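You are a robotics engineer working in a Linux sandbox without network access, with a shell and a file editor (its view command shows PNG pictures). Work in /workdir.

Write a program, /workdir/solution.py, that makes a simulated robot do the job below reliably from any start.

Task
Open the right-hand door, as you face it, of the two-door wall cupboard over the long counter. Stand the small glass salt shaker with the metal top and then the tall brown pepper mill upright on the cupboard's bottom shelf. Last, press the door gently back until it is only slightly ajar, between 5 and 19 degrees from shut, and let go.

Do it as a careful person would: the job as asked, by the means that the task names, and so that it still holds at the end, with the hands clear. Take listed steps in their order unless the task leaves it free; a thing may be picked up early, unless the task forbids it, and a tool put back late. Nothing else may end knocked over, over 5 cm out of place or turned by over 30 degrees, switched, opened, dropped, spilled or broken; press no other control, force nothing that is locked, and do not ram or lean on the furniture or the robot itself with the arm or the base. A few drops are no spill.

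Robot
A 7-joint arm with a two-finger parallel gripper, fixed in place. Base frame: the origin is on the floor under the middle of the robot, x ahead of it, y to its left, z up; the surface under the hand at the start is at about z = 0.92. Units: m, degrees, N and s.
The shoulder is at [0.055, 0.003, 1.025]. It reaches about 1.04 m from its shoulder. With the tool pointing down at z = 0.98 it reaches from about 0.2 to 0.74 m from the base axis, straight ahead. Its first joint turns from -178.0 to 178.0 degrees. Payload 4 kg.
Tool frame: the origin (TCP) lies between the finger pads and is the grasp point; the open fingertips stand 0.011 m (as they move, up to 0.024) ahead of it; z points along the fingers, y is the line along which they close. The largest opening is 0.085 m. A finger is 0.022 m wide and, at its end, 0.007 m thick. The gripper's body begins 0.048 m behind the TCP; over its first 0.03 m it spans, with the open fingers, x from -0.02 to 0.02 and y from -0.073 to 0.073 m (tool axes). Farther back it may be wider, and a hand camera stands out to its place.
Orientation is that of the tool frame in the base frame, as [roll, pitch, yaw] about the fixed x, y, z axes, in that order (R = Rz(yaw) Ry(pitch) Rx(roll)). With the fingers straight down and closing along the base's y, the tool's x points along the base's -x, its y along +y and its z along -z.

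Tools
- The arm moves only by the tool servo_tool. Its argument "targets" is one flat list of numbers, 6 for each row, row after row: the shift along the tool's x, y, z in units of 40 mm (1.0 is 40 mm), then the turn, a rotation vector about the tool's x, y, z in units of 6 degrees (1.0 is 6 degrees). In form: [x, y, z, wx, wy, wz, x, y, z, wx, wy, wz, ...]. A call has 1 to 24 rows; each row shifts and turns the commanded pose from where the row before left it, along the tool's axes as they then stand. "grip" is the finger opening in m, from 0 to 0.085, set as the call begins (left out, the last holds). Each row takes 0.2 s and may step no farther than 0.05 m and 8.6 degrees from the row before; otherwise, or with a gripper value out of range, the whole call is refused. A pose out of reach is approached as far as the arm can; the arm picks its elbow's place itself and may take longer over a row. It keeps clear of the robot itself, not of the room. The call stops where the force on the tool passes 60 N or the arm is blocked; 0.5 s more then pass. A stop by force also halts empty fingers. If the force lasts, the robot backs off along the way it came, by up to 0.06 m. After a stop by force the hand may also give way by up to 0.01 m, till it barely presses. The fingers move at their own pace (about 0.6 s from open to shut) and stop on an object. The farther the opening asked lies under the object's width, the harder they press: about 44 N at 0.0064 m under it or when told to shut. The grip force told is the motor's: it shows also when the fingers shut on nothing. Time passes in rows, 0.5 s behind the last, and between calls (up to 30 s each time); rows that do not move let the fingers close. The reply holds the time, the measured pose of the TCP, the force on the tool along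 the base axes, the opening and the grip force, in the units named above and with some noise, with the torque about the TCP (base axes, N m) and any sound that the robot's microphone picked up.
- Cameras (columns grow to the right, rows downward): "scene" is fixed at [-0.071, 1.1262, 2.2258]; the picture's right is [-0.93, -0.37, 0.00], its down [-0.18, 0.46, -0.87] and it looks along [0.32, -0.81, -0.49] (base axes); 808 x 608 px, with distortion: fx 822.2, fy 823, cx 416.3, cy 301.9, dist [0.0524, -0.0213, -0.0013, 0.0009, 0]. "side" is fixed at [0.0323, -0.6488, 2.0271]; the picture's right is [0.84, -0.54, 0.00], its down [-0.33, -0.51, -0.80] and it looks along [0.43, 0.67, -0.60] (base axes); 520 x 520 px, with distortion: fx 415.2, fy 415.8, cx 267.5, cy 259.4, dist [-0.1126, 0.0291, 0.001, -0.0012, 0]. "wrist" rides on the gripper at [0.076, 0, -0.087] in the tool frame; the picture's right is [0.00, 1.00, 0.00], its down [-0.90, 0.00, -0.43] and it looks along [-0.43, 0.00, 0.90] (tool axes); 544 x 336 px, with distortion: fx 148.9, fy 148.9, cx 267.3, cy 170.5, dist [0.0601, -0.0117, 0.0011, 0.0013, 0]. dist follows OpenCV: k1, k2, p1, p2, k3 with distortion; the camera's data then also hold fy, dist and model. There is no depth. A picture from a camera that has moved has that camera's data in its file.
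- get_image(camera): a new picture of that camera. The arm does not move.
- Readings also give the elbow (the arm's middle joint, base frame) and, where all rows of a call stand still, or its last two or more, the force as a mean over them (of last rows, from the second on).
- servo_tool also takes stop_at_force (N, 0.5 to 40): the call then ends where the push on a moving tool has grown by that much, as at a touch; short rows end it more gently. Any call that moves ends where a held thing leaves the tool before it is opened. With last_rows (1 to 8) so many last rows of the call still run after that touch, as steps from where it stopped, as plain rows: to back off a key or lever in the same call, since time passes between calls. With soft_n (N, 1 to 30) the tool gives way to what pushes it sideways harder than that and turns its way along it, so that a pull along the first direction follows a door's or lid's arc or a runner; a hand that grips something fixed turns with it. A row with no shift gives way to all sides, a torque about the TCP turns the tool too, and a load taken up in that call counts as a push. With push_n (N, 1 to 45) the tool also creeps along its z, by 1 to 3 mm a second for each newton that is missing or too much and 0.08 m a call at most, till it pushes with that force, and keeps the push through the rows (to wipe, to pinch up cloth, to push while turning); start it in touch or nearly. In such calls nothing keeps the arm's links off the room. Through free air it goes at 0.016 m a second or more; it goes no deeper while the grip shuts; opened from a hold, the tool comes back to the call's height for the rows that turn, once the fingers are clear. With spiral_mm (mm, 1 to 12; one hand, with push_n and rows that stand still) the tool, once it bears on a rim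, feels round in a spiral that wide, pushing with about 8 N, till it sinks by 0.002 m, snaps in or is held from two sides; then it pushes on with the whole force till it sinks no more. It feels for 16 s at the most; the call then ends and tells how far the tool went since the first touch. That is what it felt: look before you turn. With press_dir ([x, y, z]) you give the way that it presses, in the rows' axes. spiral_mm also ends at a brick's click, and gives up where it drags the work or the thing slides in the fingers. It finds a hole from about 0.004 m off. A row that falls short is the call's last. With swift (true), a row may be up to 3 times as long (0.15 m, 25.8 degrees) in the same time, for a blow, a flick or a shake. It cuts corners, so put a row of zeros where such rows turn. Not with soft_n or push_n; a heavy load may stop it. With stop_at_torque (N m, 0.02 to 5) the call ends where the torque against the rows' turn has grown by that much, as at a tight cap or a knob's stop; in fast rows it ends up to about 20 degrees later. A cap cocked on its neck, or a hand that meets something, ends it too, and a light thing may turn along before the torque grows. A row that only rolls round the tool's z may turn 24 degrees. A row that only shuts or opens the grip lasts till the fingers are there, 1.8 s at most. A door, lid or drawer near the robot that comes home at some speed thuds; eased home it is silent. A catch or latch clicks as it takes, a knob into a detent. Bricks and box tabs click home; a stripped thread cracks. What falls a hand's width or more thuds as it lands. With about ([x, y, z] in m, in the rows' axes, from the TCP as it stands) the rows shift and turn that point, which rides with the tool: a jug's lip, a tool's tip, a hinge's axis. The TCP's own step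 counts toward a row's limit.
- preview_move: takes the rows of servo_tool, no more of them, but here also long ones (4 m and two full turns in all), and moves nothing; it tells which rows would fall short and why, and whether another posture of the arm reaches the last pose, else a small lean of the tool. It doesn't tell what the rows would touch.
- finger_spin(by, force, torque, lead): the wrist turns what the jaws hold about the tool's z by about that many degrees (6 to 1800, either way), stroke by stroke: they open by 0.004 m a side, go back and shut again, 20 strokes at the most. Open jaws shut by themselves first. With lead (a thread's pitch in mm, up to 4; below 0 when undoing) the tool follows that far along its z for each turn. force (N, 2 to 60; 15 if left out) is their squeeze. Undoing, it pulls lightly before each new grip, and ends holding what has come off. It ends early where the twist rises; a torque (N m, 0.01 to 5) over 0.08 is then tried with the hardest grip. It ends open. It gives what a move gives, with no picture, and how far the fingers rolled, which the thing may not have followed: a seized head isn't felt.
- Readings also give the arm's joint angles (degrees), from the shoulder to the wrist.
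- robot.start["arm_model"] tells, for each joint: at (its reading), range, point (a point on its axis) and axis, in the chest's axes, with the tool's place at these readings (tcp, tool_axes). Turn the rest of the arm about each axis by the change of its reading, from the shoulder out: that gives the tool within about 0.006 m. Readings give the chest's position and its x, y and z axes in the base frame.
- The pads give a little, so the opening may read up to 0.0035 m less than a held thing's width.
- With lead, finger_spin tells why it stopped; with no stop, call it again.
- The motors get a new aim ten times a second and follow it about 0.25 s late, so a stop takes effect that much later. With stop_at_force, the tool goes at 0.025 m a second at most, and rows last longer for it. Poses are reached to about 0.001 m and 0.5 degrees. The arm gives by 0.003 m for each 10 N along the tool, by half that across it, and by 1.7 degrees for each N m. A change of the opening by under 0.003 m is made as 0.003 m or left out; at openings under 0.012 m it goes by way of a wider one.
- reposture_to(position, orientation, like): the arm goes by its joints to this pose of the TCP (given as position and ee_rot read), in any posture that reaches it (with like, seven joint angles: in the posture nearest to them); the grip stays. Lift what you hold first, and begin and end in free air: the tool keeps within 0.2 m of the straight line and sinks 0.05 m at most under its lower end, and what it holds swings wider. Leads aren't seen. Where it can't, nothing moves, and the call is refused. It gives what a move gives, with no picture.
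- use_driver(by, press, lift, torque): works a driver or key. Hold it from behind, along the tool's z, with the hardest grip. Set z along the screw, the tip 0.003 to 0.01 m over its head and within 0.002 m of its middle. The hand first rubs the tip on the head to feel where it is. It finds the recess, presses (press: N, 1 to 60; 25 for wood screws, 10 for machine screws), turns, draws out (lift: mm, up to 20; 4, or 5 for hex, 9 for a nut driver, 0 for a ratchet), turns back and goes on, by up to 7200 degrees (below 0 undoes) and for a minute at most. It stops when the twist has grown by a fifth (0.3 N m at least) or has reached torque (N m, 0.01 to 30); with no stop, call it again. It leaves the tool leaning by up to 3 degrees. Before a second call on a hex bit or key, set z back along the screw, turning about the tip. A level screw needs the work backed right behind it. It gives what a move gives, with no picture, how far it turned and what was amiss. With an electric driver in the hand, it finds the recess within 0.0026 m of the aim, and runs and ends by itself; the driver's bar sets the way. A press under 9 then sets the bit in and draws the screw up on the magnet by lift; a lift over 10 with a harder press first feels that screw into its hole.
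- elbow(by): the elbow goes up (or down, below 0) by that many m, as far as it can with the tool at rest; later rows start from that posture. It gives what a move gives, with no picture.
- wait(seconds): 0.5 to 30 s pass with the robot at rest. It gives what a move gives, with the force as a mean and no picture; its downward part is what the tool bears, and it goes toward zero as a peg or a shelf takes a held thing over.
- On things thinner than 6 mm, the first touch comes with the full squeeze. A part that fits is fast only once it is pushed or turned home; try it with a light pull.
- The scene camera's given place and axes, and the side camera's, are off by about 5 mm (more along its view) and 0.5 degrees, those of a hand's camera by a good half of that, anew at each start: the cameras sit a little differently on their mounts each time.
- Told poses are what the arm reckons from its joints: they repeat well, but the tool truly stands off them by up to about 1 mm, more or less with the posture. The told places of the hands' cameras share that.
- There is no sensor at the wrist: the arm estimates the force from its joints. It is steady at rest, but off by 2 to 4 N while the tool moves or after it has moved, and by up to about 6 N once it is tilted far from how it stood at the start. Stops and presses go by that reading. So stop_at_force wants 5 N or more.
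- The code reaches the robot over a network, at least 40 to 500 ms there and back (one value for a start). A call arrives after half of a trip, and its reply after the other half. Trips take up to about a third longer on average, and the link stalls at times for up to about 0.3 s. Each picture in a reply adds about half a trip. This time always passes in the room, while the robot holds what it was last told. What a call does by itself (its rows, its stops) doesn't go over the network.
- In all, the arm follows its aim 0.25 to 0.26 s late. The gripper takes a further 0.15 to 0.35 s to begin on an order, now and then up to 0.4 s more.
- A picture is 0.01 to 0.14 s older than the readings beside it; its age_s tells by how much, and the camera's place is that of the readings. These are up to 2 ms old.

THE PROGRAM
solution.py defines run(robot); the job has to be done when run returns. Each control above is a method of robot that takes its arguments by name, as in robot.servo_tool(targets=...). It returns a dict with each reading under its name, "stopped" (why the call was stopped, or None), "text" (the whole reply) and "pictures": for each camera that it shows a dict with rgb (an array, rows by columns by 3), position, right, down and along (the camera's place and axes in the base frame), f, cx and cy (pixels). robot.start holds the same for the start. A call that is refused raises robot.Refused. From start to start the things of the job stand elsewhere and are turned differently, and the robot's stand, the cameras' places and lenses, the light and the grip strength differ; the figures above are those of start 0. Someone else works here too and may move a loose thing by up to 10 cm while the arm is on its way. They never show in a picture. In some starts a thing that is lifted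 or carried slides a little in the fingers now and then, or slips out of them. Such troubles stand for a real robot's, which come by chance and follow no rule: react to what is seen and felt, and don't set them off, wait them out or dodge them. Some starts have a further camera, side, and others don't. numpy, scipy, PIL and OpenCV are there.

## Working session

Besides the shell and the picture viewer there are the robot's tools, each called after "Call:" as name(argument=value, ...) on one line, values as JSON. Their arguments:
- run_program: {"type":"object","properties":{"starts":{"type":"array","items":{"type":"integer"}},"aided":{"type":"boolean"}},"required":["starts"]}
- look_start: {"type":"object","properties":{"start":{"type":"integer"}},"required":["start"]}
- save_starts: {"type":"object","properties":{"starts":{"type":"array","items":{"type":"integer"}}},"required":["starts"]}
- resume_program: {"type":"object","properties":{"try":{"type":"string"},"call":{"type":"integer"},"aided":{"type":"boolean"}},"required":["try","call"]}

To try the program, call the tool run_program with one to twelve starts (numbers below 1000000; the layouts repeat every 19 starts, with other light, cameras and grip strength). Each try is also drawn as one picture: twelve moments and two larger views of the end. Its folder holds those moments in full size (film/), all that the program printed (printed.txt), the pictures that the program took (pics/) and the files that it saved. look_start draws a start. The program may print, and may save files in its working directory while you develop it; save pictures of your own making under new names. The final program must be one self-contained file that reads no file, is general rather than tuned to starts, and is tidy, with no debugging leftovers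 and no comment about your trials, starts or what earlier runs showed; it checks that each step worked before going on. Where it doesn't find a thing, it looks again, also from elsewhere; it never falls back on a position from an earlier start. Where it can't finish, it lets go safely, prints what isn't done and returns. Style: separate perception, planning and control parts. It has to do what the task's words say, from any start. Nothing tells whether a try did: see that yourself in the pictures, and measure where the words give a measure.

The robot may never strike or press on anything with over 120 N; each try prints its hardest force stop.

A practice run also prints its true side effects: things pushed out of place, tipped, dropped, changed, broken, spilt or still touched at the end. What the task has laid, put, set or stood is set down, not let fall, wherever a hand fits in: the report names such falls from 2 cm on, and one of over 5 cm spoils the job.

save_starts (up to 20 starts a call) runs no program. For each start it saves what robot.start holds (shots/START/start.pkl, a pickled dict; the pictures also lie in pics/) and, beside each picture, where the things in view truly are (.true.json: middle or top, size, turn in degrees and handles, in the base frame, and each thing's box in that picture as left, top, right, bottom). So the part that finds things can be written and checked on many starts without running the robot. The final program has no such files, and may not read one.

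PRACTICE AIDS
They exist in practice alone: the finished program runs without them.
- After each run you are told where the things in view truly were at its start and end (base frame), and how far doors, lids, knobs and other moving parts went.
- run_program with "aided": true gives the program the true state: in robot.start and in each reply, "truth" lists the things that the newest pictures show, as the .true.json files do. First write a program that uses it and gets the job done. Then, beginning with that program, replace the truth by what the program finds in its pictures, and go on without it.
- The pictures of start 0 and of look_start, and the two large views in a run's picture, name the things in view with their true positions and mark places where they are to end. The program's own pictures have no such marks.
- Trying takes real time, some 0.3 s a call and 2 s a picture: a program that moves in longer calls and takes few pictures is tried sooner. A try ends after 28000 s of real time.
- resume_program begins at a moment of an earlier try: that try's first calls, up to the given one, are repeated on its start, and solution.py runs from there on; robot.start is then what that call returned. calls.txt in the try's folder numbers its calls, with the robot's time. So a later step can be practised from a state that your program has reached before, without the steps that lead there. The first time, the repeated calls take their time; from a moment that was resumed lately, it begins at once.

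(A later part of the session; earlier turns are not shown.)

```bash
cd /workdir && cat src/e_job.py
```

```text
# ======================================================================================
# The job
# ======================================================================================

class Job:
    """The steps of the job: each looks, plans, moves and checks, and may be tried again."""

    WORKTOP = ((COUNTER_FRONT, -0.08), (-0.45, 0.8))        # where the items may be, kitchen frame
    LOOKOUTS = ((-0.28, 0.2), (-0.28, -0.15), (-0.28, 0.5))
    FAINT, PLAIN, CERTAIN = 0.12, 0.25, 0.55                # degrees of support for a sighting
    SAME_PLACE = 0.035                                      # how far off the fixed cameras may be
    WIDE, OPEN, AJAR, AJAR_LEEWAY = (70 * DEG, 100 * DEG), 66 * DEG, 12 * DEG, 4.5 * DEG

    def __init__(self, robot):
        self.robot, self.arm, self.driver = robot, Arm(robot.start), Driver(robot)
        self.eyes, self.planner = Eyes(robot, self.arm, self.driver), Planner(self.arm)
        self.room, self.hand = None, Hand()
        self.shelved = []
        self.lost = {}                          # Item -> where it was last known to be
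        self.doubted = {SALT: [], PEPPER: []}   # spots where it seemed to be, but was not seen from near by

    def do(self):
        steps = [("find the cupboard", self.find_cupboard, 3), ("open the door", self.open_door, 4),
                 ("stand the salt shaker on the shelf", lambda: self.stow(SALT), 14),
                 ("stand the pepper mill on the shelf", lambda: self.stow(PEPPER), 14),
                 ("press the door back till it is ajar", self.leave_ajar, 5)]
        for done, (_, step, tries) in enumerate(steps):
            trouble = self.attempt(step, tries)
            if trouble:
                self.attempt(self.let_go, 3)
                print(f"Stopped, as {trouble}. Not done: {'; '.join(name for name, _, _ in steps[done:])}.")
                return
        print("Done: both are on the shelf and the door is ajar.")

    def attempt(self, step, tries):
        """Try a step till it works; returns the last trouble if it never does."""
        for _ in range(tries):
            try:
                return step()
            except (Trouble, self.robot.Refused) as error:
                trouble = error
                print(f"Trouble: {trouble}.")
                if self.hand.item and not self.driver.loaded:
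                    self.note_loss()
                self.driver.anchor()
        return trouble

    # ---- Getting about

    @property
    def here(self):
        return Trials.begin(self.driver.posture, self.driver.pose)

    def plan(self, manoeuvre):
        plans = self.planner.plans(self.room, self.hand, manoeuvre, self.planner.options(self.room, manoeuvre), self.here)
        if not plans:
            raise Trouble("the arm finds no clear way")
        return plans[0]

    def adapt(self, plan):
        """The plan suited to where the arm now is: as it stands, a little changed, or made anew."""
        for count in (1, 250):
            found = self.planner.review(self.room, self.hand, plan, self.here, count)
            if found and found.cost < plan.cost + (0.5 if count == 1 else 3.0):
                return found
        return self.plan(plan.manoeuvre)

    def travel(self, plan):
        """Go leg by leg to where a plan's manoeuvre begins; returns the plan as it then stands."""
        for _ in range(16):
            self.driver.anchor()
            plan = self.adapt(plan)
            (*pose, height), later = plan.legs[0], plan.legs[1:]
            if not len(later) and np.isnan(height) and travel_cost(pose - self.driver.pose) < 0.015:
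                return plan
            if not self.driver.glide(pose, Driver.STEADY if self.hand.item else Driver.BRISK):
                raise Trouble("the arm was held up on its way")
            if np.isfinite(height):
                self.driver.raise_elbow(height - self.arm.swivel(self.driver.posture[None])[0][0])
            plan = replace(plan, legs=later if len(later) else np.array([[*pose, np.nan]]))
        raise Trouble("the arm doesn't go where it should")

    def go(self, manoeuvre):
        return self.travel(self.plan(manoeuvre))

    def set_gap(self, gap):
        if abs(self.driver.gap - gap) > 0.003:
            self.driver.grip(gap)
        self.hand = Hand(gap)

    def move(self, poses, stride, **options):
        if not self.driver.follow(poses, stride, **options):
            raise Trouble("the hand met something")

    def retrace(self, path):
        """Go back to a path's beginning from as far along it as the hand has come."""
        passed = np.linalg.norm(path[:, :3] - path[0, :3], axis=1) <= np.linalg.norm(self.driver.pose[:3] - path[0, :3])
        self.driver.follow(path[passed][::-1], Driver.SLOW)

    # ---- The cupboard and its door

    def find_cupboard(self):
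        pictures = self.eyes.look_round() if self.room else self.eyes.first()
        kitchen, match = CupboardFinder.kitchen(pictures)
        if match < 0.6 and not self.room:
            self.move(self.driver.pose + [-0.06, 0.0, 0.12, 0.0, 0.0], Driver.STEADY)
            earlier, pictures = pictures, self.eyes.look_round()
            kitchen, match = CupboardFinder.kitchen(earlier + pictures)
        if match < 0.4:
            raise Trouble("the cupboard isn't seen")
        self.room = Room(kitchen)
        self.survey(pictures)
        self.go(Pull(self.room, self.WIDE))
        kitchen, match = CupboardFinder.refined(self.eyes.look(), kitchen)
        if match < 0.2:
            raise Trouble("the cupboard isn't where it seemed to be")
        self.room = replace(self.room, kitchen=kitchen)

    def measure_door(self):
        """Take the door's angle from a slanting look at it."""
        headings = (20 * DEG, 50 * DEG) if self.room.door < 25 * DEG else (-50 * DEG, 0.0)
        self.go(View(self.room, (0.0, 0.4, 1.6), headings, (-40 * DEG, 0.0), (0.26, 0.40)))
        angle, match = CupboardFinder.door([self.eyes.look()], self.room.kitchen)
        if match < 0.2:
            angle, match = CupboardFinder.door(self.eyes.look_round(), self.room.kitchen)
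        if match < 0.15:
            raise Trouble("the door isn't seen")
        self.room = replace(self.room, door=max(angle, 0.0))

    def pull_door(self, final_angles):
        path, held = self.go(Pull(self.room, final_angles)).path, slice(Pull.APPROACH + 1, Pull.APPROACH + Pull.ARC + 1)
        self.set_gap(Pull.GAP)
        gripped = self.driver.follow(path[:held.start], Driver.SLOW, stop_at_force=12)
        if gripped:
            self.driver.grip(0.0)
            gripped = abs(self.driver.gap - 2 * HANDLE_RADIUS) < 0.004
        swung = gripped and self.driver.swing(path[held], self.room.kitchen.to_base([0.0, 0.0, 0.0]), HANDLE_RADIUS)
        if gripped:
            x, y, _ = self.room.kitchen.from_base(self.driver.pose[:3])
            self.room = replace(self.room, door=np.angle(complex(x, y) / complex(*HANDLE_XY)))
        self.set_gap(Pull.RELEASE_GAP)
        self.move(shifted(self.driver.pose, Pull.RETREAT), Driver.STEADY)
        if not swung:
            self.measure_door()
            raise Trouble("the hand lost the door's handle" if gripped else "the hand missed the door's handle")

    def open_door(self):
        if self.room.door < self.OPEN:
            self.pull_door(self.WIDE)
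        # The door may have swung on after it was let go.
        angle, match = CupboardFinder.door(self.eyes.look_round(), self.room.kitchen,
                                           self.room.door - 15 * DEG, self.room.door + 10 * DEG)
        if match < 0.15:
            self.measure_door()
        elif abs(angle - self.room.door) > 4 * DEG:
            self.room = replace(self.room, door=angle)
        if self.room.door < self.OPEN:
            raise Trouble("the door isn't open far enough")

    def leave_ajar(self):
        if self.room.door < self.AJAR - self.AJAR_LEEWAY:
            self.pull_door((30 * DEG, 40 * DEG))
        if self.room.door > self.AJAR + self.AJAR_LEEWAY:
            self.set_gap(0.0)
            path = self.go(Press(self.room, self.AJAR)).path
            if self.driver.follow(path[:Press.APPROACH + Press.ARC + 1], Driver.SLOW, stop_at_force=25):
                self.room = replace(self.room, door=self.AJAR)
                self.move(path[-2:], Driver.STEADY)
            else:
                self.move(shifted(self.driver.pose, Press.STAND_OFF), Driver.STEADY)
        self.measure_door()
        if abs(self.room.door - self.AJAR) > self.AJAR_LEEWAY:
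            raise Trouble(f"the door stands at {self.room.door / DEG:.0f} degrees")

    # ---- Finding the items

    def locate(self, item, pictures, least):
        """The most credible sighting of an item on the counter, or None. One that got lost may be lying."""
        finder, kitchen, known = ItemFinder(item), self.room.kitchen, self.room.spots.get(item)
        last = known.point(item.height / 2) if known else self.lost.get(item)
        areas = [self.WORKTOP]
        if last is not None:
            areas.append(np.clip(square(kitchen.from_base(last), 0.13), *np.transpose(self.WORKTOP)[..., None]))

        def credit(sighting):
            middle = sighting.spot.point(item.height / 2)
            strayed = 0.0 if last is None else np.clip(np.linalg.norm((middle - last)[:2]) - 0.03, 0, 0.24)
            cluttered = kitchen.from_base(middle)[0] > CLUTTER_FRONT - 0.02
            if sighting.spot.upright:
                return sighting.support - 0.4 * strayed - 0.25 * cluttered
            # From above, a lying item's body passes for a standing item more easily than the other way round.
            return sighting.support - 0.4 * strayed - 0.1 * cluttered + 0.07 * (sighting.close > finder.CLEAR)

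        def rank(sighting):
            return credit(sighting) - 0.15 * sum(sighting.spot.near(spot, 0.05) for spot in self.doubted[item])
        found = [sighting for upright in ((True, False) if item in self.lost else (True,)) for area in areas
                 for sighting in finder.sightings(pictures, kitchen, area, upright)
                 if credit(sighting) > least or known and sighting.spot.near(known, self.SAME_PLACE)]
        return max(found, key=rank, default=None)

    def doubt(self, item):
        """Give up an item's place, since a closer look doesn't bear it out."""
        self.lost[item] = self.room.spots[item].point(item.height / 2)
        self.doubted[item].append(self.room.spots[item])
        self.room = self.room.without(item)

    def survey(self, pictures, least=PLAIN):
        """Bring the places of the items on the counter up to date; returns their sightings."""
        sightings = {item: self.locate(item, pictures, least)
                     for item in (SALT, PEPPER) if item not in self.shelved and item is not self.hand.item}
        for item, sighting in sightings.items():
            known = self.room.spots.get(item)
            # The fixed cameras alone are too rough to mend a known place by a little.
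            if sighting and (sighting.close > ItemFinder.CLEAR or not known or not sighting.spot.near(known, self.SAME_PLACE)):
                self.room = self.room.with_item(item, sighting.spot)
        return sightings

    def find(self, item):
        """Look from where the hand is, and then from over the counter till both items' places are known.

        A faint sighting is only taken once no lookout has given a plain one.
        """
        lookouts = list(self.LOOKOUTS)
        if item in self.lost:
            lookouts.insert(0, np.clip(self.room.kitchen.from_base(self.lost[item])[:2], (-0.38, -0.3), (-0.2, 0.6)))
        self.survey(self.eyes.look_round())
        for least, lookout in product((self.PLAIN, self.FAINT), lookouts):
            if len(self.room.spots) == 2:
                return
            view = View(self.room, (*lookout, COUNTER_Z), (-130 * DEG, 130 * DEG), (35 * DEG, 75 * DEG), (0.29, 0.38))
            if self.planner.options(self.room, view):
                self.go(view)
                self.survey(self.eyes.look_round(), least)
        if item not in self.room.spots:
            raise Trouble(f"the {item.name} isn't seen")

    def note_loss(self, gap=FULL_GAP):
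        """After a slip, note where it happened and let the item come to rest."""
        self.lost[self.hand.item] = self.driver.frame[0]
        self.set_gap(gap)
        self.driver.rest(2.0)

    # ---- Moving the items

    def stow(self, item):
        for _ in range(4):
            plan = self.plan_to_put(item) if self.hand.item else self.take(item)
            if plan:
                self.put(plan)
            if item in self.shelved:
                return
        raise Trouble(f"the {item.name} can't be gripped so that it goes into the cupboard")

    def plan_to_put(self, due):
        """A plan that takes the held item to the shelf if it is due there and can get there, else back to the counter."""
        if self.hand.item is due:
            with suppress(Trouble):
                return self.plan(Place(self.room, self.hand))
        return self.plan(SetDown(self.room, self.hand))

    def take(self, item, aside=False):
        """Pick an item up, or first the other if it is in the way; returns the plan for putting it down.

        An item that lies wedged is only slid free, and None is returned.
        """
        self.set_gap(FULL_GAP)
        self.find(item)
        for _ in range(3):
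            try:
                plan, onward = self.planner.handling(self.room, item, self.here, aside)
            except Trouble:
                if item is SALT and self.room.crowded:
                    return self.take(PEPPER, aside=True)
                self.doubt(item)
                raise
            plan, before = self.travel(plan), self.room.spots[item]
            pictures = self.eyes.look_round()
            sighting = self.survey(pictures)[item]
            if not self.room.spots[item].near(before, 0.03):
                continue
            if not sighting or (sighting.close < ItemFinder.CLEAR and sighting.support < self.CERTAIN):
                self.doubt(item)
                raise Trouble(f"the {item.name} isn't where it seemed to be")
            plan = self.travel(replace(plan, manoeuvre=plan.manoeuvre.anew(self.room)))
            path = self.grip_item(plan, pictures[0])
            if onward:
                self.lift(path)
            else:
                self.slide_free(plan.manoeuvre, path)
            return onward
        raise Trouble(f"the {item.name} doesn't stay where it is")

    def grip_item(self, plan, from_above):
        """Go down to an item, look once more and grip it; returns the path, suited to what was seen."""
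        grasp, path, kitchen = plan.manoeuvre, plan.path, self.room.kitchen
        item, finder = grasp.item, ItemFinder(grasp.item)
        self.set_gap(grasp.gap)
        try:
            self.move(path[:Grasp.NEAR + 1], Driver.STEADY)
            close = self.eyes.look()
            spot, match = finder.again([close], kitchen, grasp.spot, 0.03)
            if not (match > finder.CLEAR or finder.outlined(close, spot)) or not spot.near(grasp.spot, 0.025):
                raise Trouble(f"the {item.name} is no longer in front of the hand")
            self.room = self.room.with_item(item, finder.again([close, from_above], kitchen, spot, 0.006)[0])
            grasp = grasp.anew(self.room)
            path = grasp.path(np.clip(plan.choice, *np.transpose(grasp.bounds)))
            self.move(path[Grasp.NEAR:Grasp.GRIP + 1], Driver.SLOW, stop_at_force=10)
            self.driver.grip(0.0)
            if not grasp.MISFIT[0] < self.driver.gap - item.grip_width < grasp.MISFIT[1]:
                self.driver.grip(grasp.gap)
                raise Trouble(f"the fingers missed the {item.name}")
        except Trouble:
            self.retrace(path[:Grasp.NEAR + 1])
            self.doubt(item)
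            raise
        self.room, self.hand = self.room.without(item), grasp.hand
        self.lost.pop(item, None)
        self.doubted[item].clear()
        return path

    def lift(self, path):
        self.driver.loaded = True
        try:
            self.move(path[Grasp.GRIP + 1:], Driver.STEADY)
        except Slipped:
            self.note_loss()
            self.driver.follow(path[-1], Driver.STEADY)
            raise

    def slide_free(self, drag, path):
        self.driver.follow(path[Drag.GRIP + 1:Drag.OUT + 1], Driver.SLOW, stop_at_force=15)
        self.lost[drag.item] = self.driver.frame[0]
        self.set_gap(drag.gap)
        self.move(path[Drag.OUT:], Driver.STEADY)

    def put(self, plan):
        """Stand the held item on the shelf or the counter, as planned, and check that it stands."""
        item, finder, kind = self.hand.item, ItemFinder(self.hand.item), type(plan.manoeuvre)
        plan, gripped = self.travel(plan), self.hand
        # The item may have slid down between the fingers.
        drop = finder.held(self.eyes.look(), *self.driver.frame, gripped)[0]
        if drop > gripped.drop + 0.003:
            self.hand = replace(gripped, drop=drop)
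            plan = self.travel(replace(plan, manoeuvre=kind(self.room, self.hand)))
        path, place = plan.path, plan.manoeuvre
        try:
            self.move(path[:Place.OVER + 1], Driver.SLOW, stop_at_force=10)
            if not self.driver.lower_till_borne(path[Place.DOWN], self.hand.drop - gripped.drop + 0.014):
                raise Trouble(f"nothing bears the {item.name}")
        except Slipped:
            self.note_loss(place.gap)
            self.retrace(path[:Place.OVER + 1])
            if kind is SetDown or self.room.kitchen.from_base(self.lost[item])[0] < DOOR_THICKNESS:
                raise
            return self.check_shelf(item, self.lost[item])
        except Trouble:
            self.retrace(path[:Place.OVER + 1])
            raise
        self.set_gap(place.gap)
        rise = max(self.driver.pose[2] - path[Place.DOWN, 2], 0.0)
        self.driver.follow(shifted(path[Place.DOWN + 1:], up=rise), Driver.SLOW)
        if kind is Place:
            self.check_shelf(item, place.spot(plan.choice).foot)
        else:
            self.room = self.room.with_item(item, place.spot(plan.choice))

    def check_shelf(self, item, near):
        """See that an item stands on the shelf near a point, from where the hand is or else from farther off."""
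        finder, kitchen = ItemFinder(item), self.room.kitchen
        x, y, _ = kitchen.from_base(near)
        for second_look in (False, True):
            if second_look:
                self.go(View(self.room, (x, y, SHELF_Z + 0.05), (-35 * DEG, 20 * DEG), (-10 * DEG, 10 * DEG), (0.17, 0.26)))
            spot, match = finder.standing([self.eyes.look()], kitchen, square((x, y), 0.04), SHELF_Z)
            if match > 0.17:
                self.room = self.room.with_item(item, spot)
                self.shelved.append(item)
                return
        self.lost[item] = near
        raise Trouble(f"the {item.name} isn't seen standing on the shelf")

    def let_go(self):
        """Leave nothing in the hand."""
        if self.hand.item:
            self.put(self.plan(SetDown(self.room, self.hand)))


def run(robot):
    Job(robot).do()
```

```bash
cd /workdir && cat src/b_perception.py
```

```text
# ======================================================================================
# Perception
# ======================================================================================

class Picture:
    """A camera's picture, made ready for matching outlines against it."""

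    FINE, COARSE = 0.8, 1.8         # widths in pixels at which edges are looked for

    def __init__(self, data, centres, radii):
        """The balls given stand for the robot; what lies behind them is left out."""
        self.position = np.array(data["position"], float)
        self.axes = np.array([data["right"], data["down"], data["along"]], float)
        self.focal = np.array([data["f"], data.get("fy", data["f"])])
        self.centre = np.array([data["cx"], data["cy"]])
        height, width = data["rgb"].shape[:2]
        matrix = np.array([[self.focal[0], 0, self.centre[0]], [0, self.focal[1], self.centre[1]], [0, 0, 1]])
        maps = cv2.initUndistortRectifyMap(matrix, np.array(data.get("dist", np.zeros(5)), float), None, matrix,
                                           (width, height), cv2.CV_32FC1)
        rgb = cv2.remap(data["rgb"], *maps, cv2.INTER_CUBIC, borderMode=cv2.BORDER_REPLICATE)
        red, green, blue = cv2.split(np.log(rgb.astype(np.float32) + 10))
        light, warmth, greenness = (red + green + blue) / 3, red - (green + blue) / 2, green - (red + blue) / 2
        reach = self._free_reach(width, height, centres, radii)
        reach[(maps[0] < 1) | (maps[0] > width - 2) | (maps[1] < 1) | (maps[1] > height - 2)] = 0
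        self.colours = cv2.merge([cv2.GaussianBlur(layer, (0, 0), 1.0) for layer in (light, warmth, greenness)] + [reach])
        self.edges = {scale: cv2.merge([*self._edge_field([light, 1.5 * warmth], scale), reach])
                      for scale in (self.FINE, self.COARSE)}

    def _free_reach(self, width, height, centres, radii):
        """How far the camera sees at each pixel before it meets the robot."""
        pixels = np.stack(np.meshgrid(np.arange(1.5, width, 4), np.arange(1.5, height, 4)), -1)
        rays = np.concatenate([(pixels - self.centre) / self.focal, np.ones(pixels.shape[:2] + (1,))], -1) @ self.axes
        rays /= np.linalg.norm(rays, axis=-1, keepdims=True)
        offsets = centres - self.position
        along, outside = rays @ offsets.T, (offsets ** 2).sum(1) - radii ** 2
        reach = np.where((along > 0) & (along ** 2 > outside) & (outside > 0), along, 9.0).min(-1, initial=9.0)
        return cv2.resize(reach.astype(np.float32), (width, height), interpolation=cv2.INTER_NEAREST)

    @staticmethod
    def _edge_field(layers, scale):
        """Each pixel's edge as a vector at twice its direction, as long as the edge stands out nearby."""
        xx = yy = xy = 0.0
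        for layer in layers:
            down, right = np.gradient(cv2.GaussianBlur(layer, (0, 0), scale) * scale)
            xx, yy, xy = xx + right * right, yy + down * down, xy + right * down
        xx, yy, xy = (cv2.GaussianBlur(layer, (0, 0), 1.1 * scale) for layer in (xx, yy, xy))
        norm = xx + yy + 1.5 * cv2.GaussianBlur(xx + yy, (0, 0), 4 * scale) + 0.008 ** 2
        return (yy - xx) / norm, -2 * xy / norm

    def _sample(self, layers, points):
        """The layers at the points, 0 where these are hidden; whether they are seen; their slopes to the camera."""
        local = (points - self.position) @ self.axes.T
        slopes = local[..., :2] / np.maximum(local[..., 2:], 1e-3)
        pixels = np.clip(slopes * self.focal + self.centre, -9, 9999).reshape(-1, 2).astype(np.float32)
        rows = np.pad(pixels, ((0, -len(pixels) % 512), (0, 0))).reshape(-1, 512, 2)
        values = cv2.remap(layers, rows, None, cv2.INTER_LINEAR).reshape(-1, layers.shape[2])[:len(pixels)]
        values = values.reshape(local.shape[:-1] + (-1,))
        seen = (local[..., 2] > 0.01) & (values[..., -1] ** 2 > (local * local).sum(-1))
        return values[..., :-1] * seen[..., None], seen, slopes

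    def colour(self, points):
        """Light, warmth and greenness at the points, and whether they are seen."""
        return self._sample(self.colours, points)[:2]

    def alignment(self, points, tangents, scale):
        """How well an edge runs through each point along its tangent, from -1 to 1, and whether it is seen."""
        edges, seen, slopes = self._sample(self.edges[scale], points)
        local = tangents @ self.axes.T
        right, down = np.moveaxis(local[..., :2] - slopes * local[..., 2:], -1, 0)
        both = right * right + down * down + 1e-12
        return (edges[..., 0] * (right * right - down * down) + edges[..., 1] * 2 * right * down) / both, seen


def unit(vector):
    return vector / (np.linalg.norm(vector, axis=-1, keepdims=True) + 1e-12)


def lattice(*axes):
    """All combinations of the values, one to a row."""
    return np.stack(np.meshgrid(*axes, indexing="ij"), -1).reshape(-1, len(axes))


def square(point, half):
    """The ranges of x and y around a point."""
    return (point[0] - half, point[0] + half), (point[1] - half, point[1] + half)


def in_batches(score, guesses, size=2000):
    return np.concatenate([score(guesses[k:k + size]) for k in range(0, len(guesses), size)])


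def peaks(guesses, scores, apart, count):
    """The best guesses, each farther than apart from the better ones in one of its values."""
    scores, kept = scores.copy(), []
    while len(kept) < count and np.isfinite(scores).any():
        kept.append(guesses[scores.argmax()])
        scores[(np.abs(guesses - kept[-1]) <= apart).all(1)] = -np.inf
    return kept


def climb(score, guess, steps, rounds=4):
    """The best guess near the given one, and its score, by ever finer lattices."""
    offsets = lattice(*[np.unique(np.arange(-2, 3) * step) for step in steps])
    for _ in range(rounds):
        scores = score(guess + offsets)
        guess, offsets = guess + offsets[scores.argmax()], offsets / 2
    return guess, scores.max()


def search(score, guesses, apart, steps, count=5):
    """The best fit and its score: the guesses are sifted by coarse edges, the best improved by fine ones."""
    scores = in_batches(lambda batch: score(batch, Picture.COARSE), guesses)
    return max((climb(lambda batch: score(batch, Picture.FINE), guess, steps)
                for guess in peaks(guesses, scores, apart, count)), key=lambda fit: fit[1])


def strokes(*lines):
    """Points along straight lines, each given by its ends and a count, and the tangents there."""
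    points = [np.linspace(first, last, count) for first, last, count in lines]
    tangents = [np.tile(unit(np.subtract(last, first)), (count, 1)) for first, last, count in lines]
    return np.concatenate(points), np.concatenate(tangents)


class CupboardFinder:
    """Finds the kitchen frame and the door's angle by the edges of the counter and the cupboard.

    A guess is the hinge's x and y, the yaw, and a rise that makes up for the camera's error.
    """

    FRAME, SEEN_TOP = 0.071, 2.0    # width of the doors' frames; height up to which edges are used

    @classmethod
    def _door_score(cls, picture, hinges, yaws, mirrored, scale):
        """The match of a door that runs from each hinge along the y axis, turned by the yaw."""
        flip = np.array([1.0, -1.0 if mirrored else 1.0, 1.0])
        low, rail, top, inner = DOOR_BOTTOM, DOOR_BOTTOM + cls.FRAME, cls.SEEN_TOP, DOOR_WIDTH - cls.FRAME
        points, tangents = strokes(
            ((0, 0.01, low), (0, DOOR_WIDTH - 0.01, low), 16), ((0, cls.FRAME, rail), (0, inner, rail), 10),
            ((0, 0, low), (0, 0, top), 16), ((0, DOOR_WIDTH, low), (0, DOOR_WIDTH, top), 16),
            ((0, cls.FRAME, rail), (0, cls.FRAME, top), 10), ((0, inner, rail), (0, inner, top), 10))
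        hinges, yaws = hinges[:, None], yaws[:, None]
        face = picture.alignment(hinges + turned(points * flip, yaws), turned(tangents * flip, yaws), scale)[0]
        return np.hstack([face, cls._bar_score(picture, hinges + turned([*HANDLE_XY, 0.0] * flip, yaws), scale)]).mean(1)

    @staticmethod
    def _bar_score(picture, feet, scale):
        """The match of points on both flanks of a handle's bar."""
        aside = HANDLE_RADIUS * unit(np.cross(feet - picture.position, UP))
        bar = feet + np.linspace(*HANDLE_ENDS, 14)[1:-1, None] * UP
        return picture.alignment(np.hstack([bar + aside, bar - aside]), UP, scale)[0]

    @classmethod
    def _score(cls, pictures, guesses, scale):
        hinges, yaws = guesses[:, (0, 1, 3)], guesses[:, 2]
        others = hinges + turned([0.0, CUPBOARD_WIDTH, 0.0], yaws)
        return sum(cls._door_score(picture, origins, yaws, mirrored, scale) / 2
                   for picture in pictures for origins, mirrored in ((hinges, False), (others, True)))

    @staticmethod
    def _rim_score(pictures, points, inward):
        """How well the green counter's rim runs through the points."""
        total = 0.0
        for picture in pictures:
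            (on, seen_on), (off, seen_off) = picture.colour(points + 0.012 * inward), picture.colour(points - 0.012 * inward)
            greener = np.clip((on[..., 2] - off[..., 2]) / 0.06, -1, 1) * (seen_on & seen_off)
            total += (greener * np.maximum(picture.alignment(points, np.cross(inward, UP), Picture.COARSE)[0], 0)).mean(1)
        return total

    @classmethod
    def _counter_fronts(cls, pictures):
        """Lines that may be the counter's front edge: the yaw, and the distance from the base axis."""
        def score(lines):
            points = turned(vectors(lines[:, 1:], np.linspace(-0.8, 0.8, 60), COUNTER_Z), lines[:, :1])
            return cls._rim_score(pictures, points, turned([1.0, 0.0, 0.0], lines[:, :1]))
        lines = lattice(np.arange(-90, 90) * DEG, np.arange(0.05, 0.6, 0.008))
        return peaks(lines, in_batches(score, lines), (6 * DEG, 0.04), 3)

    @classmethod
    def kitchen(cls, pictures):
        """The kitchen frame, looked for everywhere, and how well it matches."""
        right, left = ((COUNTER_FRONT, y, COUNTER_Z) for y in COUNTER_ENDS)
        rim, along = strokes((np.add(left, (0.25, 0, 0)), left, 10), (left, right, 50), (right, np.add(right, (0.25, 0, 0)), 10))

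        def score(guesses, scale):
            origins, yaws = guesses[:, None, (0, 1, 3)], guesses[:, 2:3]
            return (cls._score(pictures, guesses, scale)
                    + cls._rim_score(pictures, origins + turned(rim, yaws), turned(np.cross(UP, along), yaws)))
        guesses = np.vstack([lattice(distance - COUNTER_FRONT + np.arange(-3, 4) * 0.008, np.arange(-0.9, 0.5, 0.01),
                                     yaw + np.arange(-2, 3) * DEG, [0.0])
                             for yaw, distance in cls._counter_fronts(pictures)])
        guesses[:, :2] = turned(guesses[:, :3], guesses[:, 2])[:, :2]
        guess, match = search(score, guesses, (0.015, 0.015, 5 * DEG, 1.0), (0.004, 0.004, 0.5 * DEG, 0.0))
        return Kitchen(*guess[:3]), match

    @classmethod
    def refined(cls, picture, kitchen):
        """The kitchen frame from a close look at the shut doors, and how well it matches."""
        shifts = np.arange(-6, 7) * 0.008
        guesses = lattice(kitchen.x + shifts, kitchen.y + shifts, kitchen.yaw + np.arange(-2, 3) * DEG, (-0.004, 0.0, 0.004))
        guess, match = search(lambda batch, scale: cls._score([picture], batch, scale), guesses,
                              (0.015, 0.015, 5 * DEG, 1.0), (0.003, 0.003, 0.4 * DEG, 0.002))
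        # The handle's place is seen well, the yaw no better than it was known before.
        yaw = (guess[2] + kitchen.yaw) / 2
        hinge = Kitchen(*guess[:3]).to_base([*HANDLE_XY, 0.0]) - turned([*HANDLE_XY, 0.0], yaw)
        return Kitchen(*hinge[:2], yaw), match

    @classmethod
    def door(cls, pictures, kitchen, least=-1 * DEG, most=112 * DEG):
        """The right door's angle, and how well it matches."""
        def score(angles, scale):
            hinges = np.tile([kitchen.x, kitchen.y, 0.0], (len(angles), 1))
            return np.mean([cls._door_score(picture, hinges, kitchen.yaw + angles, False, scale) for picture in pictures], 0)
        angles = np.arange(least, most, 0.25 * DEG)
        scores = (score(angles, Picture.FINE) + score(angles, Picture.COARSE)) / 2
        return angles[scores.argmax()], scores.max()


def mount_error(picture, tcp, tool):
    """How far the hand's camera sits from its told place, in the tool frame, by the open finger pads."""
    y, out, tip, root = FULL_GAP / 2, FULL_GAP / 2 + 0.007, 0.0095, -0.028
    points, tangents = strokes(
        ((0.011, y + 0.001, tip), (0.011, out - 0.001, tip), 8), ((0.009, y, tip), (-0.009, y, tip), 10),
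        ((-0.011, y, tip - 0.002), (-0.011, y, root + 0.004), 12), ((0.011, out, tip - 0.001), (0.011, out, tip - 0.009), 6),
        ((0.011, y + 0.0005, tip - 0.003), (0.011, y + 0.0005, root + 0.002), 6), ((0.011, y + 0.002, root), (0.011, out - 0.001, root), 4))
    points, tangents = (np.vstack([values, values * [1, -1, 1]]) for values in (points, tangents))

    def score(errors, scale):
        return picture.alignment(tcp + (points - errors[:, None]) @ tool.T, tangents @ tool.T, scale)[0].mean(1)
    return search(score, lattice(*[np.arange(-8, 9) * 0.0015] * 3), 0.003, (0.001,) * 3)


def counter_colour(picture, kitchen):
    """A function that gives the counter's colour behind points, or NaN where the picture doesn't show counter."""
    free = lattice(np.arange(COUNTER_FRONT + 0.02, CLUTTER_FRONT, 0.02), np.arange(-0.45, 0.8, 0.02), [COUNTER_Z])
    colours, seen = picture.colour(kitchen.to_base(free))
    usual, eye = np.median(colours[seen], axis=0) if seen.sum() > 30 else np.nan, picture.position

    def behind(points):
        reach = (eye[2] - COUNTER_Z) / np.maximum(eye[2] - points[..., 2:], 1e-3)
        return np.where(kitchen.from_base(eye + reach * (points - eye))[..., :1] > COUNTER_FRONT + 0.01, usual, np.nan) + np.zeros(3)
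    return behind


@dataclass(frozen=True)
class Look:
    """How an item shows in pictures."""
    profile: tuple              # heights and radii up its side, as far as the rounded top
    rounding: float             # radius of the top's edge
    knob: tuple                 # height and radius of the metal ball on top
    body: tuple                 # heights between which it has its own colour
    warmer: float               # how much redder than the counter that colour is
    browner: tuple              # how much browner it is: too little, fitting from and to, too much
    pale: bool                  # whether the body is paler than the top
    droop: float                # how far its top hangs when it lies


LOOKS = {SALT: Look(((0.005, 0.0192), (0.058, 0.0173), (0.0735, 0.017)), 0.012, (0.073, 0.0162), (0.012, 0.042),
                    0.1, (-0.3, -0.1, 0.26, 0.4), True, 3.5 * DEG),
         PEPPER: Look(((0.0025, 0.027), (0.052, 0.0245), (0.12, 0.0213), (0.153, 0.0237)), 0.013, (0.1745, 0.0065), (0.02, 0.15),
                      0.25, (0.1, 0.33, 0.8, 1.1), False, 1.6 * DEG)}


@dataclass(frozen=True)
class Sighting:
    """Where an item seems to be."""
    spot: Spot
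    support: float              # by how much the pictures match better than chance, in all
    close: float                # the match in the first picture, the hand's


class ItemFinder:
    """Finds a round item by its outline and its colour. A search returns a Spot and its match."""

    CHANCE, CLEAR = 0.3, 0.36   # matches that mean nothing, and that can be relied on from near by
    OUTLINED = 0.24             # a match of the edges alone that can be relied on from very near

    def __init__(self, item):
        self.item, self.look = item, LOOKS[item]
        heights, radii = np.transpose(self.look.profile)
        self.heights = np.linspace(heights[0], heights[-1], 12)[:, None]
        self.radii = np.interp(self.heights, heights, radii)
        self.slopes = np.gradient(self.radii[:, 0], self.heights[:, 0])[:, None]

    def outline(self, feet, axes, camera):
        """Points and tangents of the two flanks, the foot, the top and the knob as a camera sees them."""
        feet, axes = feet[:, None], axes[:, None]
        level = ((camera - feet) * axes).sum(-1, keepdims=True)
        towards = camera - feet - level * axes
        distance = np.linalg.norm(towards, axis=-1, keepdims=True) + 1e-6
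        towards = towards / distance
        aside = np.cross(axes, towards)
        cosines = np.clip((self.radii + self.slopes * (level - self.heights)) / distance, -0.9, 0.9)
        parts = []
        for side in (1, -1):
            outward = cosines * towards + side * np.sqrt(1 - cosines ** 2) * aside
            parts.append((feet + self.heights * axes + self.radii * outward, axes + self.slopes * outward))
        angles = np.linspace(-60, 60, 7)[:, None] * DEG
        outward = np.cos(angles) * np.sign(level) * towards + np.sin(angles) * aside
        parts.append((feet + self.heights[0] * axes + self.radii[0] * outward, np.cross(axes, outward)))
        for height, ring, radius, turns in ((self.heights[-1], self.radii[-1] - self.look.rounding, self.look.rounding, angles),
                                            (self.look.knob[0], 0.0, self.look.knob[1], 2.6 * angles)):
            view = unit(feet + height * axes - camera)
            normals = np.cos(turns) * np.cross(aside, view) + np.sin(turns) * aside
            outward = unit(normals - (normals * axes).sum(-1, keepdims=True) * axes)
            parts.append((feet + height * axes + ring * outward + radius * normals, np.cross(normals, view)))
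        return parts

    def _edge_score(self, picture, feet, axes, scale):
        one, other, foot, top, knob = (picture.alignment(*part, scale)[0].mean(1)
                                       for part in self.outline(feet, axes, picture.position))
        return 0.17 * (one + other + np.minimum(one, other) + foot + top) + 0.15 * knob

    def _patches(self, picture, feet, axes):
        """Points as a camera sees them: within the item's four sides, just beyond these, on its knob, and up its face."""
        feet, axes, radius = feet[:, None], axes[:, None], self.item.radius
        view = unit(feet + self.item.height / 2 * axes - picture.position)
        aside = unit(np.cross(view, axes))
        along, across = np.cross(aside, view), np.linspace(-0.4, 0.4, 4)[:, None] * radius * aside
        body = feet + np.linspace(*self.look.body, 4)[:, None] * axes
        top = feet + self.heights[-1] * axes + across
        order = np.arange(0.5, 16)[:, None]
        spiral = 0.8 * np.sqrt(order / 16) * (np.cos(2.4 * order) * aside + np.sin(2.4 * order) * along)
        facing = np.stack([0.87 * np.cross(aside, axes) + share * aside for share in (-0.45, 0.0, 0.45)])
        return (np.stack([body + 0.35 * radius * aside, body - 0.35 * radius * aside, body, top]),
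                np.stack([body + 1.6 * radius * aside, body - 1.6 * radius * aside,
                          feet + across - 1.5 * radius * along, top + 1.5 * radius * along]),
                feet + self.look.knob[0] * axes + self.look.knob[1] * spiral,
                body + 0.85 * radius * facing)

    def _colour_score(self, picture, feet, axes, ground=None):
        """How well the item's colour stands out on all four sides, and its metal glints.

        With the ground's colour given, it counts against the item where something else surrounds it.
        """
        patches = self._patches(picture, feet, axes)
        (inside, seen_inside), (beside, seen_beside), (knob, seen_knob), (face, seen_face) = map(picture.colour, patches)
        lighter, warmer, _ = np.moveaxis(inside - beside, -1, 0)
        fit = np.minimum(np.clip(warmer / self.look.warmer, -1, 1),
                         np.interp(warmer - 0.15 * lighter, self.look.browner, (-1, 1, 1, -1)))
        sides = (fit * (seen_inside & seen_beside)).mean(2)
        glint = np.clip((knob[..., 0].std(1) - 0.06) / 0.12, 0, 1) * seen_knob.all(1)
        score = 0.2 * sides.mean(0) + 0.06 * sides.min(0) + 0.14 * glint * np.clip(2 * sides.mean(0), 0, 1)
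        if self.look.pale:
            plain_view = seen_face.all((0, 2)) & seen_knob.all(1) & (seen_beside.mean((0, 2)) > 0.7)
            score -= plain_view * self._pallor_faults(face[..., 0], knob[..., 0], beside[..., 0], axes)
        if ground is not None:
            lighter, warmer, _ = np.moveaxis(beside - ground(patches[1]), -1, 0)
            foreign = np.clip(np.maximum((np.abs(lighter) - 0.35) / 0.3, (warmer - 0.06) / 0.07), 0, 1)
            score -= 0.5 * np.nan_to_num(foreign * seen_beside).mean((0, 2))
        return score

    @staticmethod
    def _pallor_faults(face, knob, beside, axes):
        """What speaks against an evenly pale body under a dark top, by lightness. Lying, the body catches more light."""
        uneven = (face.std(2).mean(0) - 0.1) / 0.15
        dark_body = (0.3 - 0.5 * axes[:, 2] - face.mean((0, 2)) + knob.mean(1)) / 0.35
        light_top = (np.median(knob, 1) - np.median(beside, (0, 2)) - 0.05) / 0.25
        return np.array([0.15, 0.2, 0.2]) @ np.clip([uneven, dark_body, light_top], 0, 1)

    def _search(self, pictures, place, guesses, apart, steps, tint, count=4):
        """place turns guesses into feet and axes; tint scores the colours in a picture for these."""
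        def score(batch, scale):
            placed = place(batch)
            return np.mean([self._edge_score(picture, *placed, scale) + tint(picture, *placed) for picture in pictures], 0)
        if len(guesses) > 4000:
            likeness = in_batches(lambda batch: tint(pictures[0], *place(batch)), guesses)
            guesses = guesses[np.argsort(-likeness)[:4000]]
        guess, match = search(score, guesses, apart, steps, count)
        return Spot(*(values[0] for values in place(guess[None]))), match

    def standing(self, pictures, kitchen, area, level=COUNTER_Z):
        """Upright in an area of the kitchen frame, given as the ranges of x and y."""
        def place(guesses):
            return kitchen.to_base(vectors(*guesses.T, level)), np.tile(UP, (len(guesses), 1))

        def tint(*placed):
            return self._colour_score(*placed) if level == COUNTER_Z else 0.0
        guesses = lattice(*(np.arange(low, high + 0.001, 0.006) for low, high in area))
        return self._search(pictures, place, guesses, 0.02, (0.003, 0.003), tint)

    def lying(self, pictures, kitchen, area, headings=np.arange(0, 360, 10) * DEG):
        """On its side on the counter, with its middle in the area and its top along one of the headings."""
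        grounds = {picture: counter_colour(picture, kitchen) for picture in pictures}

        def place(guesses):
            axes = turned([np.cos(self.look.droop), 0.0, -np.sin(self.look.droop)], guesses[:, 2])
            below = kitchen.to_base(vectors(*guesses.T[:2], COUNTER_Z + self.item.radius))
            return below - axes * [1.0, 1.0, 0.0] * self.item.height / 2, axes

        def tint(picture, feet, axes):
            return self._colour_score(picture, feet, axes, grounds[picture])
        guesses = lattice(*(np.arange(low, high + 0.001, 0.008) for low, high in area), headings)
        return self._search(pictures, place, guesses, (0.03, 0.03, 60 * DEG), (0.003, 0.003, 3 * DEG), tint, 8)

    def again(self, pictures, kitchen, spot, leeway):
        """Much as it is at a spot on the counter, within a leeway."""
        area = square(kitchen.from_base(spot.point(self.item.height / 2)), leeway)
        if spot.upright:
            return self.standing(pictures, kitchen, area)
        return self.lying(pictures, kitchen, area, spot.heading + np.array([-8, 0, 8]) * DEG)

    def outlined(self, picture, spot):
        """Whether a close picture shows the item's outline at a spot. Against the light, its colour doesn't show."""
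        return self._edge_score(picture, spot.foot[None], spot.axis[None], Picture.FINE)[0] > self.OUTLINED

    def sightings(self, pictures, kitchen, area, upright):
        """The best find in each picture of an area of the counter, held against all of them."""
        found = []
        for picture in pictures:
            spot, match = (self.standing if upright else self.lying)([picture], kitchen, area)
            if match > self.CHANCE:
                spots, matches = zip(*(self.again([other], kitchen, spot, 0.024) for other in pictures))
                support = np.maximum(np.array(matches) - self.CHANCE, 0).sum()
                found.append(Sighting(spots[0] if matches[0] > self.CLEAR else spot, support, matches[0]))
        return found

    def held(self, picture, tcp, tool, hand):
        """How far the foot of the item between the fingers hangs below the TCP, and the match."""
        axis = np.cos(hand.dip) * tool[:, 0] - np.sin(hand.dip) * tool[:, 2]

        def score(guesses, scale):
            feet = tcp - guesses[:, :1] * axis + guesses[:, 1:] * np.cross(axis, tool[:, 1])
            return (self._edge_score(picture, feet, np.tile(axis, (len(feet), 1)), scale)
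                    - 0.04 * (guesses[:, 1] / 0.005) ** 2)
        guesses = lattice(np.arange(hand.drop - 0.006, self.item.height - 0.008, 0.001), np.arange(-2, 3) * 0.002)
        guess, match = search(score, guesses, (0.005, 0.01), (0.0005, 0.001))
        return guess[0], match


class Eyes:
    """Takes pictures and makes them ready."""

    def __init__(self, robot, arm, driver):
        self.robot, self.arm, self.driver = robot, arm, driver
        self.cameras = sorted(robot.start["pictures"], key=lambda camera: camera != "wrist")
        self.mount_errors = []

    def _ready(self, camera, data):
        body, (tcp, tool) = Body(Hand(self.driver.gap)), self.driver.frame
        if camera == "wrist":
            if self.driver.gap > FULL_GAP - 0.001 and len(self.mount_errors) < 5:
                self.mount_errors.append(mount_error(Picture(data, np.zeros((0, 3)), np.zeros(0)), tcp, tool)[0])
            data = {**data, "position": data["position"] + tool @ np.median(self.mount_errors or [np.zeros(3)], axis=0)}
        return Picture(data, body.centres(self.arm.forward(self.driver.posture[None]))[0], body.radii)

    def first(self):
        """The pictures given at the start, the hand's first."""
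        return [self._ready(camera, self.robot.start["pictures"][camera]) for camera in self.cameras]

    def look(self, camera="wrist"):
        return self._ready(camera, self.robot.get_image(camera=camera)["pictures"][camera])

    def look_round(self):
        """New pictures from all cameras, the hand's first."""
        return [self.look(camera) for camera in self.cameras]
```

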